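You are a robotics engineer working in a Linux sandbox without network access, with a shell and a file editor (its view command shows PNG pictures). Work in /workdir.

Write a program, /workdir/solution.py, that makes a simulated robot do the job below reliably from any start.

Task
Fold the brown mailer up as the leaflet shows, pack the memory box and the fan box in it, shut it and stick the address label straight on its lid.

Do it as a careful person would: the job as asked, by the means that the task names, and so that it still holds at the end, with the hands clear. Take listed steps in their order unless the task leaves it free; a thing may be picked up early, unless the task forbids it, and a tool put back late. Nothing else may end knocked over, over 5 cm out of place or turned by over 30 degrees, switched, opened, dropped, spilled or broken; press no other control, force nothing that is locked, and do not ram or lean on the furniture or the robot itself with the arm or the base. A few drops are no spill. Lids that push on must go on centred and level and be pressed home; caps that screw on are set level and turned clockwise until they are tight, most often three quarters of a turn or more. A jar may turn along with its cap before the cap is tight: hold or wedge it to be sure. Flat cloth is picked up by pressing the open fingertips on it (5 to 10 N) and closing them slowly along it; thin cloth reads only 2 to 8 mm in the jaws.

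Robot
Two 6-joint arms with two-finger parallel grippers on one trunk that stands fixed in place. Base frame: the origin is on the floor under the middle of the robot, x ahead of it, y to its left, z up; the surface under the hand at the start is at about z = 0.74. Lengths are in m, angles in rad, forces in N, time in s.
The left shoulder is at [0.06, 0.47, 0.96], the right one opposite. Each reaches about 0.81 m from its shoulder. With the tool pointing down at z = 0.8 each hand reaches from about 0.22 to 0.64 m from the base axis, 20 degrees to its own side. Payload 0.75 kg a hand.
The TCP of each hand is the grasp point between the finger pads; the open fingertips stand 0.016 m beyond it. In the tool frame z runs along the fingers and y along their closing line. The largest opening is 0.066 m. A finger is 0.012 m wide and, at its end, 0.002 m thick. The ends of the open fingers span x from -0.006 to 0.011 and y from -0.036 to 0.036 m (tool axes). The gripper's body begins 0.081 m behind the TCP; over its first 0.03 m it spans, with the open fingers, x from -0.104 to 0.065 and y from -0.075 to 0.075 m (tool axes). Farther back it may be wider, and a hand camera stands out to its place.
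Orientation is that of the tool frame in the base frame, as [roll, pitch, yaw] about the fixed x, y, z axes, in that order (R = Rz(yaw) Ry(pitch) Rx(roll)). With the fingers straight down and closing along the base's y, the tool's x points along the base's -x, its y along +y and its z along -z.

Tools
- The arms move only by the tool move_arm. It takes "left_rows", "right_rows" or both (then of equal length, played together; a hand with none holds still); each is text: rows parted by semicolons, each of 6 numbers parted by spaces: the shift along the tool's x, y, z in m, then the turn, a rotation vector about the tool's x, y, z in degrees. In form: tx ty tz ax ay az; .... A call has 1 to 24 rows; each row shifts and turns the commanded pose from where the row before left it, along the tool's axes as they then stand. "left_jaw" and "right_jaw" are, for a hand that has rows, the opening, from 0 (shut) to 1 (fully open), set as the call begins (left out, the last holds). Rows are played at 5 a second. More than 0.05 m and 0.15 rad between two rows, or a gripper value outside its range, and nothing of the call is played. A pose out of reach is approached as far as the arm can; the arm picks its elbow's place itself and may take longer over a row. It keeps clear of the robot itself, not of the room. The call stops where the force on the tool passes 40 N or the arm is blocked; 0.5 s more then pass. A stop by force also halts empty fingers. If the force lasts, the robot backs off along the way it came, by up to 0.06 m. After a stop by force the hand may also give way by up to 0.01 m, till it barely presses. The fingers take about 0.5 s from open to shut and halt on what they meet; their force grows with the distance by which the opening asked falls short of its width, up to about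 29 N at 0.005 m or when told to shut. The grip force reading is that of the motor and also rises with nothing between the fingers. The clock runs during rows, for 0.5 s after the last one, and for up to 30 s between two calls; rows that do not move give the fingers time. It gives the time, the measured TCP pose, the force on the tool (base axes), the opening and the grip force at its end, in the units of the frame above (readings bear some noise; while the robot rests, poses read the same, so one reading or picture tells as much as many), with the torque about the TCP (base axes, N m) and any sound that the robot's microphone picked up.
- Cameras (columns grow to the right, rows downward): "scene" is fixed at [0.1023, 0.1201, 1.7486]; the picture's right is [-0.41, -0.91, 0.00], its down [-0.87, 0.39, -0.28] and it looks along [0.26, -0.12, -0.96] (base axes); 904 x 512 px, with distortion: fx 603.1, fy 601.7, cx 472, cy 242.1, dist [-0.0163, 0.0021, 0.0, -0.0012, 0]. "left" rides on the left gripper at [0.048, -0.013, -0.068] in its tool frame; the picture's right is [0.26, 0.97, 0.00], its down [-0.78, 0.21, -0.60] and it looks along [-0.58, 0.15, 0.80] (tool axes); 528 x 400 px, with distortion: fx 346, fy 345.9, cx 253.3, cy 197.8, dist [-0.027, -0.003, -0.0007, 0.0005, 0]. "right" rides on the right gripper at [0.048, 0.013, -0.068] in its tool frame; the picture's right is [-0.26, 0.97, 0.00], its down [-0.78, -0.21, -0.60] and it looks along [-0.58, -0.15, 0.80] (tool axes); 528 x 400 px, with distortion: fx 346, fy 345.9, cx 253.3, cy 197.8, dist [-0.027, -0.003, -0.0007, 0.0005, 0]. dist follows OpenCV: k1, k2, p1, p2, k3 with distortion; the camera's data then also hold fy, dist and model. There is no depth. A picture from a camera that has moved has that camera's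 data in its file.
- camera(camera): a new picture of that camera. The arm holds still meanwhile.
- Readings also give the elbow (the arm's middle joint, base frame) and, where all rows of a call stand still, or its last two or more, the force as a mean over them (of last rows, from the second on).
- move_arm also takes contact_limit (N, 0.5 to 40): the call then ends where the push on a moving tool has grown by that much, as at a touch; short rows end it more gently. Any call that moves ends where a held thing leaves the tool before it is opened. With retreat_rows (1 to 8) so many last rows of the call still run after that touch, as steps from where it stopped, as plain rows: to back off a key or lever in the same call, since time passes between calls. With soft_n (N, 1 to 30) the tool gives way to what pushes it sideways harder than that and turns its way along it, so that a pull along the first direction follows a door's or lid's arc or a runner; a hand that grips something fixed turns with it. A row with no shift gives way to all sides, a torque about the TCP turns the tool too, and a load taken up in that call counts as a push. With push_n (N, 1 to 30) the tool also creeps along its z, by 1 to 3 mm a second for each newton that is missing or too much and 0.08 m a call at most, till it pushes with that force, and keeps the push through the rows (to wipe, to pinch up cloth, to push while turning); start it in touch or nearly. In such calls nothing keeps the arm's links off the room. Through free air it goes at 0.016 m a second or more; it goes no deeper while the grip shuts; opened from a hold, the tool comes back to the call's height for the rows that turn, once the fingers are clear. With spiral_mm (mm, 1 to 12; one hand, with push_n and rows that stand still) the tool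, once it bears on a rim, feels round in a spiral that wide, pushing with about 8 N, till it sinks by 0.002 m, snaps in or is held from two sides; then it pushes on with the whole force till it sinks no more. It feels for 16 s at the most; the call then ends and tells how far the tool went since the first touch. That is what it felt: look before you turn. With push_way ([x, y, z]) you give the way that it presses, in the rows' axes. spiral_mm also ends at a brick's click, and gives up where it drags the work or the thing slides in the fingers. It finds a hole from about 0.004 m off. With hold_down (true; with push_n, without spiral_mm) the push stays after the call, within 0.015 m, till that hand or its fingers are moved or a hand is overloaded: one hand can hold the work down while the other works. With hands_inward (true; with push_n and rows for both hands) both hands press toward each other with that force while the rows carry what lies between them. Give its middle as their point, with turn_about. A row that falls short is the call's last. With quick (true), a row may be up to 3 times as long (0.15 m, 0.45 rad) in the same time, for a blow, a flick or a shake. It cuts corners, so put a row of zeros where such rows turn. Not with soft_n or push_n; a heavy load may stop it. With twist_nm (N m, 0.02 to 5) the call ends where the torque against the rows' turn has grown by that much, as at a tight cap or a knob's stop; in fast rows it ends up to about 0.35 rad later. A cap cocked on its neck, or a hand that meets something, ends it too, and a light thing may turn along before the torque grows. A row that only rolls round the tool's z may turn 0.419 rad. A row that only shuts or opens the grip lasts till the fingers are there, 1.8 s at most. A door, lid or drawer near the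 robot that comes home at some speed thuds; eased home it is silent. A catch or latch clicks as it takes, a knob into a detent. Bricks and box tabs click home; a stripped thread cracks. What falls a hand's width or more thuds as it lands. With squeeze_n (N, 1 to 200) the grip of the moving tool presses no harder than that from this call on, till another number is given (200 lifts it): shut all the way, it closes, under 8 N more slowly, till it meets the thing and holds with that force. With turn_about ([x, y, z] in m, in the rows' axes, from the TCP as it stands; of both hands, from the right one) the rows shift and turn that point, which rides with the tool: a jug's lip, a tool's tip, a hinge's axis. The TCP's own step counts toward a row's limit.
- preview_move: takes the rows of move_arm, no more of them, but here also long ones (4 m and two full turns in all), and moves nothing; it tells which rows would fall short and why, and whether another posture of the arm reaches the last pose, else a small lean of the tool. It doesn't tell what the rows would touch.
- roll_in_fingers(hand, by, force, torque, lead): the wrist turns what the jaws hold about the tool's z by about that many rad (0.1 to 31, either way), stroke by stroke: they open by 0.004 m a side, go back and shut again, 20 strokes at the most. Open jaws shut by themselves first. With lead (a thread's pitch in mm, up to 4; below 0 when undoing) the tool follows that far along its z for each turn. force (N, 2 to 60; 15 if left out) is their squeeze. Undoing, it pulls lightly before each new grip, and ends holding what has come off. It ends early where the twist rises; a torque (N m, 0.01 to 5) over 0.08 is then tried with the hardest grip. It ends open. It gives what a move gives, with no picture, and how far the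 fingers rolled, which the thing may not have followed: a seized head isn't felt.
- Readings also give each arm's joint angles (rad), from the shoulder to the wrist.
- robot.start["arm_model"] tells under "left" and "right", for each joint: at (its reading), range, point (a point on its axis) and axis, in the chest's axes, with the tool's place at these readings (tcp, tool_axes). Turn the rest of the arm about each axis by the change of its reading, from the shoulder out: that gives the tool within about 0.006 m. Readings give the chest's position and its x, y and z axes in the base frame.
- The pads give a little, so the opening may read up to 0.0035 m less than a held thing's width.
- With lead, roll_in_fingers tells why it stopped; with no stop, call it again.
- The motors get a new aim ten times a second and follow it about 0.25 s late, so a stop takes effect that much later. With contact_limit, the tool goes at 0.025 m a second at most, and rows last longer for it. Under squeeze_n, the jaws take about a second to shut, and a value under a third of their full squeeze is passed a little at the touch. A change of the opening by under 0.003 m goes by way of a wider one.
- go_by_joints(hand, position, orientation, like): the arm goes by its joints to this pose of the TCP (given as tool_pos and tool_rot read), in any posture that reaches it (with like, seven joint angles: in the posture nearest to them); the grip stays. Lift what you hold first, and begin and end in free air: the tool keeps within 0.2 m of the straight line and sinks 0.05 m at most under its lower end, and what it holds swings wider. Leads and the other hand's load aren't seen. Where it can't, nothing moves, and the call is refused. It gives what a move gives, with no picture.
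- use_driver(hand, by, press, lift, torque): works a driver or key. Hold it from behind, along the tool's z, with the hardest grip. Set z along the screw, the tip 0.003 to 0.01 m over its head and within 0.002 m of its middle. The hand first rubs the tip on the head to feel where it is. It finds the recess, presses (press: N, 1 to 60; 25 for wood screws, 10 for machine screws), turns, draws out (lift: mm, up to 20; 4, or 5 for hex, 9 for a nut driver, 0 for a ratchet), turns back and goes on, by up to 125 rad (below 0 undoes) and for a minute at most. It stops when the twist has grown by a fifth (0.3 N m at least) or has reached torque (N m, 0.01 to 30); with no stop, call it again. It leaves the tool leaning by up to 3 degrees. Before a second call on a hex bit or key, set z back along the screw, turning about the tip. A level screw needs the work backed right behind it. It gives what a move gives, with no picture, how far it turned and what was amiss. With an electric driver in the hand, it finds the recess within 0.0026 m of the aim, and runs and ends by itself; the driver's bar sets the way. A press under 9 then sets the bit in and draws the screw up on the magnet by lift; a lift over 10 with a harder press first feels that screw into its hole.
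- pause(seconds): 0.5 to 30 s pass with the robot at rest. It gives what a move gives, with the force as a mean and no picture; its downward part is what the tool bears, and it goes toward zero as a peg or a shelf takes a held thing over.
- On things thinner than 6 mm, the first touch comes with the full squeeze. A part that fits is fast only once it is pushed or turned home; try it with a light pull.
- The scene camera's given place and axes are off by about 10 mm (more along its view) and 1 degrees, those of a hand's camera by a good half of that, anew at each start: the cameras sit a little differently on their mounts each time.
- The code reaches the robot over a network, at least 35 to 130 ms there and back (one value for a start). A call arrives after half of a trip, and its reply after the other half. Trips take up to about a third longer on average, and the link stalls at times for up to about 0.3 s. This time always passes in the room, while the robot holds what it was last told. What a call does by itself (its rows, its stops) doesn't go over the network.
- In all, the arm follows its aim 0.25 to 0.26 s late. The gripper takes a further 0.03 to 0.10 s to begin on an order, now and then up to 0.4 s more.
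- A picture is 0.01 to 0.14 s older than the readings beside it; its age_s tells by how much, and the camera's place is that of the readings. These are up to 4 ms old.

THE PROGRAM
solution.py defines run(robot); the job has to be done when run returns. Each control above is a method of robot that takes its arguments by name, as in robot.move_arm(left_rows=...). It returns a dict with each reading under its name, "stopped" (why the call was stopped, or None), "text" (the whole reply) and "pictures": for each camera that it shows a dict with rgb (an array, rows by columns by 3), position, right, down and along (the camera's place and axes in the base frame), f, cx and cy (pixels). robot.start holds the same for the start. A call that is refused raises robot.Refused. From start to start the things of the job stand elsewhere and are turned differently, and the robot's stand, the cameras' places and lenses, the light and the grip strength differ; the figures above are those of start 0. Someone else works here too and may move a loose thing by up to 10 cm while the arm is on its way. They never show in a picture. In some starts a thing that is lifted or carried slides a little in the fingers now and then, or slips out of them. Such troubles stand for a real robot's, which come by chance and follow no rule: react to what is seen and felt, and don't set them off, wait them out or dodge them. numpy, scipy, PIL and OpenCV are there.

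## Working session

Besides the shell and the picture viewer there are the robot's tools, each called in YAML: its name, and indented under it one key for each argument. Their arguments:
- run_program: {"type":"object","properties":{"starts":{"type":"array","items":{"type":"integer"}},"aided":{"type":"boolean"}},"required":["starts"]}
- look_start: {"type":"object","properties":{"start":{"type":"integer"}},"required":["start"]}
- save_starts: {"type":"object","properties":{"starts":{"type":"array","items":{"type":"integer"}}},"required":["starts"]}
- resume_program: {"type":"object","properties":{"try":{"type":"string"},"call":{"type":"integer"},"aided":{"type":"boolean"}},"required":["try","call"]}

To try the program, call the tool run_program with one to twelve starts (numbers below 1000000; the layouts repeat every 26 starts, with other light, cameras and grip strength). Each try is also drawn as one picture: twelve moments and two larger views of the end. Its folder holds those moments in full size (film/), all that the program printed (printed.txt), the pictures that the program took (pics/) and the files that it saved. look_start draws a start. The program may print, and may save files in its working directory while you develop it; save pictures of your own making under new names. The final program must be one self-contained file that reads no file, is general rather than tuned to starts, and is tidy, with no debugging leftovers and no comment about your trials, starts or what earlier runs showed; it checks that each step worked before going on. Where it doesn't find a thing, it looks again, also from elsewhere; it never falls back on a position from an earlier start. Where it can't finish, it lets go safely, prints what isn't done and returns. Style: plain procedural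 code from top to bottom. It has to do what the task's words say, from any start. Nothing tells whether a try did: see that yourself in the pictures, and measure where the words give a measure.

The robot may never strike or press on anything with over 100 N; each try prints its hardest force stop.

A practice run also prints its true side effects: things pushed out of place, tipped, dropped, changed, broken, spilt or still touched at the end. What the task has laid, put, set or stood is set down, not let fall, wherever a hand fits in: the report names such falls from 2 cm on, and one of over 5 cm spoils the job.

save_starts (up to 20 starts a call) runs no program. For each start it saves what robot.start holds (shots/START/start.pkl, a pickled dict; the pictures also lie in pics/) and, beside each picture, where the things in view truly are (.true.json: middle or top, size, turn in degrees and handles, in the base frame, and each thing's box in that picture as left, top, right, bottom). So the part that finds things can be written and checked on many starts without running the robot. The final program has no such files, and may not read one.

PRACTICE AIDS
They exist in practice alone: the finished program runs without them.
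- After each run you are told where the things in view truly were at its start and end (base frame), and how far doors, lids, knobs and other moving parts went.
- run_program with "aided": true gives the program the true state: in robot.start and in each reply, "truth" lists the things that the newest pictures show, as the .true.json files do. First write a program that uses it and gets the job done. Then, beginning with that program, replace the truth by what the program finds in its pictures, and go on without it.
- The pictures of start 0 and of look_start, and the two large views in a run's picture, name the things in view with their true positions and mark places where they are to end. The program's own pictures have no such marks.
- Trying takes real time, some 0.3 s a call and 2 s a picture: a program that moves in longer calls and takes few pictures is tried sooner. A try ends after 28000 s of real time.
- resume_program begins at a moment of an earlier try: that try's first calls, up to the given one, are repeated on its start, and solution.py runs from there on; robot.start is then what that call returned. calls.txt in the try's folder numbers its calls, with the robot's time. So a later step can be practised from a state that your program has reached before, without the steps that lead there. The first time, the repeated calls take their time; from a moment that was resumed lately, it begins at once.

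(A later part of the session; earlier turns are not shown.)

```bash
cd /workdir && dev/s 067 && wc -l dev/*.py
```

```text
067_start79 fm:82 ft:10 mr:2 ff:50 BAD#202 fb:59 BAD#229 [right arm does not reach] BAD#243 [right arm does not reach] [right arm does not reach] BAD#259 [right arm does not reach] BAD#267 [right arm does not reach] BAD#275 [right arm does not reach] BAD#283 [right arm does not reach] BAD#291 [right arm does not reach] BAD#300 ath>.Failed: it did not work in several tries
067_start80 fm:81 <run_path>.Failed: not found: leaflet
067_start82 fm:80 ft:33 mr:53 ff:51 fb:61 fle:49 fls:55 fre:55 frs:47 frw:28 p:114 s:91 ptl:14 sl:100
067_start83 fm:77 ft:20 mr:1 [(left hand): force on tool passed ] [(left hand): force on tool passed ] [(left hand): force on tool passed ] [(left hand): force on tool passed ] [(left hand): force on tool passed ] [(left hand): force on tool passed ] [(left hand): force on tool passed ] [(left hand): force on tool passed ] [(left hand): force on tool passed ] ath>.Failed: it did not work in several tries
067_start84 fm:77 ft:10 mr:27 ff:50 fb:62 fle:49 BAD#365 ath>.Failed: it did not work in several tries
067_start85 fm:77 ft:10 mr:23 ff:38 fb:62 fle:50 fls:55 fre:51 frs:48 ath>.Failed: it did not work in several tries
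067_start86 fm:76 ft:10 mr:24 ff:89 fb:59 fle:48 [(left hand): force on tool passed ] ath>.Failed: it did not work in several tries
067_start87 fm:81 ft:10 mr:26 ff:51 fb:60 fle:45 ath>.Failed: it did not work in several tries
067_start88 fm:74 ft:10 mr:42 ff:51 fb:61 fle:48 fls:55 fre:54 frs:48 frw:21 p:116 s:80 ptl:14 sl:102
067_start89 fm:76 ft:10 mr:23 ff:49 fb:56 fle:49 ath>.Failed: it did not work in several tries
067_start90 fm:78 ft:10 mr:2 ff:50 fb:62 fle:49 [(left hand): force on tool passed ] ath>.Failed: it did not work in several tries
067_start94 fm:79 ft:10 mr:52 ath>.Failed: it did not work in several tries
    29 dev/calfit.py
    38 dev/calfit2.py
    50 dev/calfit3.py
    16 dev/caltest.py
     1 dev/calvals.py
   391 dev/core.py
    24 dev/data.py
   112 dev/dbg.py
     4 dev/ed.py
    57 dev/flatfit.py
    21 dev/geo.py
    18 dev/kin.py
    25 dev/layouts.py
    85 dev/mock.py
    12 dev/mont.py
    52 dev/opt.py
    69 dev/part_1model.py
   169 dev/part_2travel.py
   336 dev/part_3see.py
   158 dev/part_4find.py
   103 dev/part_5boxes.py
   510 dev/part_6erect.py
   206 dev/part_7shut.py
   127 dev/part_8label.py
    35 dev/part_9run.py
    15 dev/tc.py
    11 dev/top.py
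    23 dev/tt.py
    14 dev/tv.py
  2711 total
```

```bash
cd /workdir/dev && cat core.py part_1model.py
```

```text
"""Folds the mailer, packs the two boxes, shuts it and sticks the label on.

Lengths are in mm. The world frame is the robot's base frame with z = 0 on the table.
The mailer's frame lies under the middle of its floor: x to the right, y to the lid, z up.
A pose is a 4 x 4 matrix; that of a hand has its origin between the two fingertips.
"""
import re
from contextlib import contextmanager, suppress
from functools import lru_cache
from itertools import groupby, islice, permutations, product

import cv2
import numpy as np
from scipy.ndimage import map_coordinates
from scipy.optimize import least_squares
from scipy.spatial import ConvexHull, cKDTree
from scipy.spatial.transform import Rotation

L, R = 'left', 'right'
OTHER = {L: R, R: L}
UP = np.array([0., 0., 1.])


class Failed(Exception):
    """A step of the job that could not be done."""


# ---------------------------------------------------------------- geometry

def unit(v):
    return np.asarray(v, float) / np.linalg.norm(v)


def make(p=(0, 0, 0), rot=None):
    T = np.eye(4)
    T[:3, 3] = p
    if rot is not None:
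        T[:3, :3] = rot
    return T


def shift(x, y, z):
    return make((x, y, z))


def spin(vector):
    return cv2.Rodrigues(np.asarray(vector, float))[0]


def spin_of(T):
    return Rotation.from_matrix(T[:3, :3]).as_rotvec()


def turn(axis, degrees, about=(0, 0, 0)):
    rot = spin(unit(axis) * np.radians(degrees))
    return make(about - rot @ np.asarray(about, float), rot)


def inv(T):
    return make(-T[:3, :3].T @ T[:3, 3], T[:3, :3].T)


def apply(T, points):
    return np.asarray(points, float) @ T[:3, :3].T + T[:3, 3]


def sin(degrees):
    return np.sin(np.radians(degrees))


def cos(degrees):
    return np.cos(np.radians(degrees))


def heading(v):
    return np.degrees(np.arctan2(v[1], v[0]))


def tool(p, roll, tilt=0, toward=0):
    """Fingertips at p with the camera's side facing roll, then tilted to point toward a heading."""
    T = turn((sin(toward), -cos(toward), 0), tilt) @ turn(UP, roll) @ turn((1, 0, 0), 180)
    return make(p, T[:3, :3])


def spot(x, y, yaw):
    return shift(x, y, 0) @ turn(UP, yaw)


def level(T):
    return spot(*T[:2, 3], heading(T[:, 0]))


def above(T, height):
    return shift(0, 0, height) @ T


def behind(T, distance):
    return T @ shift(0, 0, -distance)


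def oblong(left, right, near, far):
    return [(left, near), (right, near), (right, far), (left, far)]


def solid(outline, *heights):
    return np.array([(u, v, z) for z in heights for u, v in outline], float)


def apart(A, B):
    return np.linalg.norm((B - A)[:3, 3])


def askew(A, B):
    return np.degrees(np.linalg.norm(spin_of(inv(A) @ B)))


def through(stops, step, angle):
    """The poses that lead from the first stop through the others, in steps of at most so many mm and degrees."""
    poses = []
    for A, B in zip(stops, stops[1:]):
        n = int(max(1, np.ceil(apart(A, B) / step), np.ceil(askew(A, B) / angle)))
        way, rv = (B - A)[:3, 3] / n, spin_of(inv(A) @ B) / n
        poses += [make(A[:3, 3] + way * i, A[:3, :3] @ spin(rv * i)) for i in range(1, n + 1)]
    return poses


# ---------------------------------------------------------------- the arms

TABLE = 740.
SIDE = {L: -1, R: 1}
SHOULDER = {L: np.array([60., 470., 220.]), R: np.array([60., -470., 220.])}
UPPER_ARM, FOREARM, HAND, BEND = np.hypot(300, 59.55), 300., 199.8, np.arctan2(59.55, 300)
TIP = shift(3.6, 0, 17)
LOW = np.array([-3.02, -1.78, 0.3, -3.02, -1.8, -3.02])
HIGH = np.array([3.02, 1.205, 3.07, 3.02, 2.17, 3.02])
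STIFFNESS = np.array([54., 300., 250., 20., 50., 10.])

now = {}
arm = {L: {}, R: {}}


def about_y(a):
    c, s = np.cos(a), np.sin(a)
    return np.array([[c, 0, s], [0, 1, 0], [-s, 0, c]])


def about_z(a):
    c, s = np.cos(a), np.sin(a)
    return np.array([[c, -s, 0], [s, c, 0], [0, 0, 1]])


def forward(hand, q):
    """The TCP's pose as the robot reckons it from its joints."""
    s = SIDE[hand]
    waist = about_z(s * q[0])
    fore = waist @ about_y(q[1] + q[2])
    rot = fore @ about_z(s * q[3]) @ about_y(q[4]) @ about_z(s * q[5])
    elbow = SHOULDER[hand] + UPPER_ARM * (waist @ about_y(q[1] + BEND))[:, 2]
    return make(elbow + FOREARM * fore[:, 2] + HAND * rot[:, 2], rot)


def backward(hand, T, near):
    """The joints for a TCP pose that lie nearest to the given ones; too far a pose breaks the elbow's limit."""
    s = SIDE[hand]
    w = T[:3, 3] - HAND * T[:3, 2] - SHOULDER[hand]
    d = min(np.linalg.norm(w), UPPER_ARM + FOREARM - 1e-6)
    q0 = s * np.arctan2(w[1], w[0])
    q1 = (np.arctan2(np.hypot(w[0], w[1]), w[2]) - BEND
          - np.arccos((UPPER_ARM ** 2 + d * d - FOREARM ** 2) / (2 * UPPER_ARM * d)))
    q2 = np.pi + BEND - np.arccos((UPPER_ARM ** 2 + FOREARM ** 2 - d * d) / (2 * UPPER_ARM * FOREARM))
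    M = (about_z(s * q0) @ about_y(q1 + q2)).T @ T[:3, :3]
    pitch = np.arccos(np.clip(M[2, 2], -1, 1))
    changes = [np.array([q0, q1, q2, s * np.arctan2(f * M[1, 2], f * M[0, 2]), f * pitch,
                         s * np.arctan2(f * M[2, 1], -f * M[2, 0])]) - near for f in (1, -1)]
    return near + min(((c + np.pi) % (2 * np.pi) - np.pi for c in changes), key=lambda c: c @ c)


def base_error(hand, errors):
    return make(SHOULDER[hand] + errors[12:15], spin([errors[15], errors[16], 0])) @ make(-SHOULDER[hand])


def true_pose(hand, q, errors=None):
    """Where the fingertips really are; errors: camera mount (6), joint offsets (6), arm base (5)."""
    errors = arm[hand]['errors'] if errors is None else errors
    return base_error(hand, errors) @ forward(hand, q + errors[6:12]) @ TIP


def joints_for(hand, T, near=None):
    errors = arm[hand]['errors']
    near = arm[hand]['q'] if near is None else near
    return backward(hand, inv(base_error(hand, errors)) @ T @ inv(TIP), near + errors[6:12]) - errors[6:12]


def mount(hand, errors=None):
    """The camera's pose in the fingertips' frame."""
    errors = arm[hand]['errors'] if errors is None else errors
    stated = arm[hand]['mount']
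    return inv(TIP) @ make(stated[:3, 3] + errors[:3], spin(errors[3:6]) @ stated[:3, :3])


def follow(hand, path, near=None):
    joints = []
    for T in path:
        near = joints_for(hand, T, near)
        joints.append(near)
    return np.array(joints)


def allowed(q):
    return bool(np.all((q > LOW) & (q < HIGH)))


def read_pose(hand):
    reply = now['reply']
    return make(np.array(reply[hand + '_tool_pos']) * 1000 - TABLE * UP,
                Rotation.from_euler('xyz', reply[hand + '_tool_rot']).as_matrix())


def stated_pose(picture):
    axes = Rotation.from_matrix(np.column_stack([picture[key] for key in ('right', 'down', 'along')]))
    return make(np.array(picture['position']) * 1000 - TABLE * UP, axes.as_matrix())


def read_joints(hand):
    return backward(hand, read_pose(hand), np.delete(now['reply'][hand + '_joint angles'], 2))


def where(hand):
    return true_pose(hand, read_joints(hand))


def aim(hand):
    return true_pose(hand, arm[hand]['q'])


def width(hand):
    return now['reply'][hand + '_width'] * 1000


def force(hand):
    return np.array(now['reply'][hand + '_ft_force'])


def lag(q, way):
    """How far the joints stay behind their command, from friction and from the arm's weight."""
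    s, c = np.sin([q[1] + q[2], q[3], q[4]]), np.cos([q[1] + q[2], q[3], q[4]])
    elbow = 3.09 * s[0] + 0.54 * (s[0] * c[2] + c[0] * c[1] * s[2])
    shoulder = 5.82 * np.sin(q[1] + BEND) + elbow
    stick = np.array([4.6, 2.6 + 1.65 * abs(shoulder), 3 * elbow, 3.5, 3, 6.7])
    sag = np.array([0, 2.4 * shoulder + 2, 4.3 * elbow, -8.6 * s.prod(), -2, 0])
    return (stick * way - sag) / 1000


def give(hand, q, push):
    """How far the joints yield when the fingertips push with this force."""
    tips = np.array([(forward(hand, q + dq) @ TIP)[:3, 3] for dq in np.r_[np.eye(6), np.zeros((1, 6))] * 1e-3])
    return (tips[:6] - tips[6]) @ push / STIFFNESS


def take_over(hand):
    arm[hand].update(command=read_joints(hand), q=read_joints(hand), way=np.zeros(6), press=0 * UP, exact=False)


def begin(robot):
    now.update(robot=robot, reply=robot.start, clicks=0)
    for hand in arm:
        arm[hand].update(errors=np.zeros(17), load=np.zeros((0, 3)),
                         mount=inv(read_pose(hand)) @ stated_pose(robot.start['pictures'][hand]))
        take_over(hand)


def commands_for(hand, joints, press):
    a = arm[hand]
    commands = [a['command']]
    for q, push in zip(joints, np.linspace(a['press'], press, len(joints) + 1)[1:]):
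        change = q - a['q'] + give(hand, q, push - a['press'])
        a.update(way=np.clip(a['way'] + 300 * change, -1, 1), q=q, press=push)
        commands.append(np.clip(q + lag(q, a['way']) + give(hand, q, push), LOW - 0.015, HIGH + 0.015))
    a['command'] = commands[-1]
    return commands


def rows_through(hand, commands):
    poses = [forward(hand, q) for q in commands]
    steps = [inv(A) @ B for A, B in zip(poses, poses[1:])]
    return [np.r_[step[:3, 3] / 1000, np.degrees(spin_of(step))] for step in steps]


def rows_needed(hand, first, last):
    count = int(np.abs(last - first).max() / 0.2) + 1
    while any(np.linalg.norm(row[:3]) > 0.042 or np.linalg.norm(row[3:]) > 8.2
              for row in rows_through(hand, np.linspace(first, last, count + 1))):
        count += 1
    return count


def send(commands, jaws, options):
    """Plays joint commands as rows. A stop makes both arms forget their command, and with it their push."""
    steps = {hand: [path[0]] for hand, path in commands.items()}
    for i in range(min(map(len, commands.values())) - 1):
        count = max(rows_needed(hand, *path[i:i + 2]) for hand, path in commands.items())
        for hand, path in commands.items():
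            steps[hand] += list(np.linspace(*path[i:i + 2], count + 1)[1:])
    total = min(map(len, steps.values()))
    for first in range(0, total - 1, 24):
        call = {hand + '_jaw': float(np.clip(gap / 66, 0, 1)) for hand, gap in jaws.items() if not first}
        for hand in steps:
            rows = rows_through(hand, steps[hand][first:first + 25])
            call[hand + '_rows'] = ';'.join(' '.join('%.6f' % v for v in row) for row in rows)
        reply = now['reply'] = now['robot'].move_arm(**call, **options)
        now['clicks'] += str(reply.get('heard')).count('click')
        trouble = reply['stopped'] or next((key for key in reply if 'out of reach' in key), None)
        if trouble and 'held thing' in trouble:
            row = re.search(r'row (\d+)', trouble)
            done = min(first + (int(row[1]) if row else 24), total - 1)
            rest = {hand: steps.get(hand, [arm[hand]['command']] * total)[done:] for hand in arm}
            for hand in arm:
                rest[hand].insert(0, read_joints(hand) + lag(read_joints(hand), 0) / 3)
                arm[hand]['exact'] = False
            return send(rest, {}, {})
        if trouble:
            for hand in arm:
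                take_over(hand)
            raise Failed(trouble)
    for hand in commands:
        a = arm[hand]
        if abs(read_joints(hand)[3] - a['q'][3]) > np.pi / 2:
            a.update({key: backward(hand, forward(hand, a[key]), read_joints(hand)) for key in ('q', 'command')})


def play(joints, jaws=None, presses=None, **options):
    """Takes the arms through equally long lists of joint angles."""
    for hand, path in joints.items():
        if not allowed(path):
            raise Failed('the %s arm does not reach' % hand)
    send({hand: commands_for(hand, path, (presses or {}).get(hand, arm[hand]['press']))
          for hand, path in joints.items()}, jaws or {}, options)


def move(hand, *poses, step=35, angle=6.3, jaw=None, press=None, **options):
    play({hand: follow(hand, through([aim(hand), *poses], step, angle))}, None if jaw is None else {hand: jaw},
         None if press is None else {hand: press}, **options)


def grip(hand, gap, **options):
    move(hand, aim(hand), aim(hand), jaw=gap, **options)
    return width(hand)


def bear(hand, newtons):
    move(hand, aim(hand), aim(hand), aim(hand), press=-newtons * UP)


def settle(hand, T, within=1, axes=(1, 1, 1)):
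    """Goes to a pose and aims past it by as much as the fingertips fall short."""
    move(hand, T, step=8)
    for _ in range(3):
        short = (T - where(hand))[:3, 3] * axes
        if np.linalg.norm(short) > within:
            move(hand, make(np.clip(0.8 * short, -4, 4)) @ aim(hand))


def wait(seconds):
    now['reply'] = now['robot'].pause(seconds=seconds)


def slack(joints):
    """Degrees by which the joints stay off their stops, the wrist off straight and the elbow off stretched."""
    return np.degrees(min((joints - LOW).min(), (HIGH - joints).min(), np.abs(joints[:, 4]).min() + 0.02,
                          joints[:, 2].min() - 0.85))


def posture(hand, *poses):
    """The joints at the first pose with the wrist on the side that suits all the poses better."""
    q = joints_for(hand, poses[0])
    both = [joints_for(hand, poses[0], (near + np.pi) % (2 * np.pi) - np.pi)
            for near in (q, q * [1, 1, 1, 1, -1, 1] + [0, 0, 0, np.pi, 0, np.pi])]
    return max(both, key=lambda q: min((HIGH - np.abs(follow(hand, poses, q)))[:, 3:].min(), 0.3) - 0.05 * abs(q[3]))


def reset(hand, q):
    """Takes the arm a short way by its joints, after which the commanded pose is known exactly."""
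    command = q + lag(q, 0)
    T = forward(hand, command)
    try:
        now['reply'] = now['robot'].go_by_joints(
            hand=hand, position=list((T[:3, 3] + TABLE * UP) / 1000), like=list(np.insert(command, 2, 0)),
            orientation=list(Rotation.from_matrix(T[:3, :3]).as_euler('xyz')))
        arm[hand].update(q=q, command=command, way=np.zeros(6), press=0 * UP, exact=True)
    except now['robot'].Refused:
        take_over(hand)


# ---------------------------------------------------------------- the mailer

def both_halves(half):
    return half + [(-u, v) for u, v in half[::-1]]


# Each panel: the panel it hangs on, a point of its crease, the way it leads out, its outline on the flat blank.
PANELS = {
    'floor': (None, (0, 0), 0, both_halves([(93.3, -56.5), (93.3, 56.5)])),
    'front': ('floor', (0, -56.5), -90,
              both_halves([(3, -114.3), (8.3, -117.8), (10.8, -124.5), (90, -124.5), (90, -56.5)])),
    'back': ('floor', (0, 56.5), 90, both_halves([(90, 56.5), (90, 124.7)])),
    'lid': ('back', (0, 124.7), 90, both_halves([(82, 124.7), (82, 234)])),
    'tuck': ('lid', (0, 234), 90,
             both_halves([(77.2, 234), (77.2, 277), (75.7, 284), (71.5, 290.5), (65, 294.8), (58, 296.3)]))}
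for side, sign in SIDE.items():
    ear = [(90, 59.5), (139.5, 59.5), (142.5, 62.5), (142.5, 106.4), (118, 120.6), (90, 122.5)]
    for name, parent, outline in (
            ('front ear', 'front', [(u, -v) for u, v in ear[::-1]]),
            ('back ear', 'back', ear),
            ('outer', 'floor', [(93.3, -58), (161.3, -58), (161.3, 58), (93.3, 58)]),
            ('top', side + ' outer', [(161.3, -54), (168.1, -53.7), (168.1, 53.7), (161.3, 54)]),
            ('inner', side + ' top', [(168.1, -53.7), (234, -50.8), (234, 50.8), (168.1, 53.7)]),
            ('wing', 'lid', [(82, 127), (92, 128.6), (102, 133), (112.1, 140.4), (122.1, 150.4), (133.5, 164),
                             (141.5, 175), (141.5, 207.3), (82, 228.4)])):
        PANELS[side + ' ' + name] = (parent, (sign * outline[0][0], 0), 90 - 90 * sign,
                                     [(sign * u, v) for u, v in outline[::sign]])
SLABS = {name: solid(outline, 0, 3) for name, (*_, outline) in PANELS.items()}
FLAT = dict.fromkeys(PANELS, 0.)


@lru_cache(maxsize=999)
def crease(name, angle):
    _, point, out, _ = PANELS[name]
    return turn((sin(out), -cos(out), 0), angle, (*point, 1.5))


def panel(angles, name):
    """Takes points of the flat blank to where they lie in the mailer's frame with the creases at these angles."""
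    parent = PANELS[name][0]
    return np.eye(4) if parent is None else panel(angles, parent) @ crease(name, angles[name])


def bite(u, v, toward, hand_up):
    """A hand that holds the flat blank at (u, v) between its pads, pointing toward a heading; hand_up is 1 or -1."""
    z, y = np.array([cos(toward), sin(toward), 0]), hand_up * UP
    return make((u, v, 1.5), np.column_stack([np.cross(y, z), y, z]))


def folding(name, hold, first, *later):
    """The poses of a hand that holds a panel while the creases go through these angles."""
    poses = [panel(first, name) @ hold]
    for change in later:
        n = int(sum(abs(angle - first[key]) for key, angle in change.items()) / 5.5) + 1
        for i in range(1, n + 1):
            angles = {**first, **{key: first[key] + (angle - first[key]) * i / n for key, angle in change.items()}}
            poses.append(panel(angles, name) @ hold)
        first = angles
    return poses


mailer = {'pose': np.eye(4)}
creases = dict(FLAT)


def placed(name):
    return mailer['pose'] @ panel(creases, name)
```

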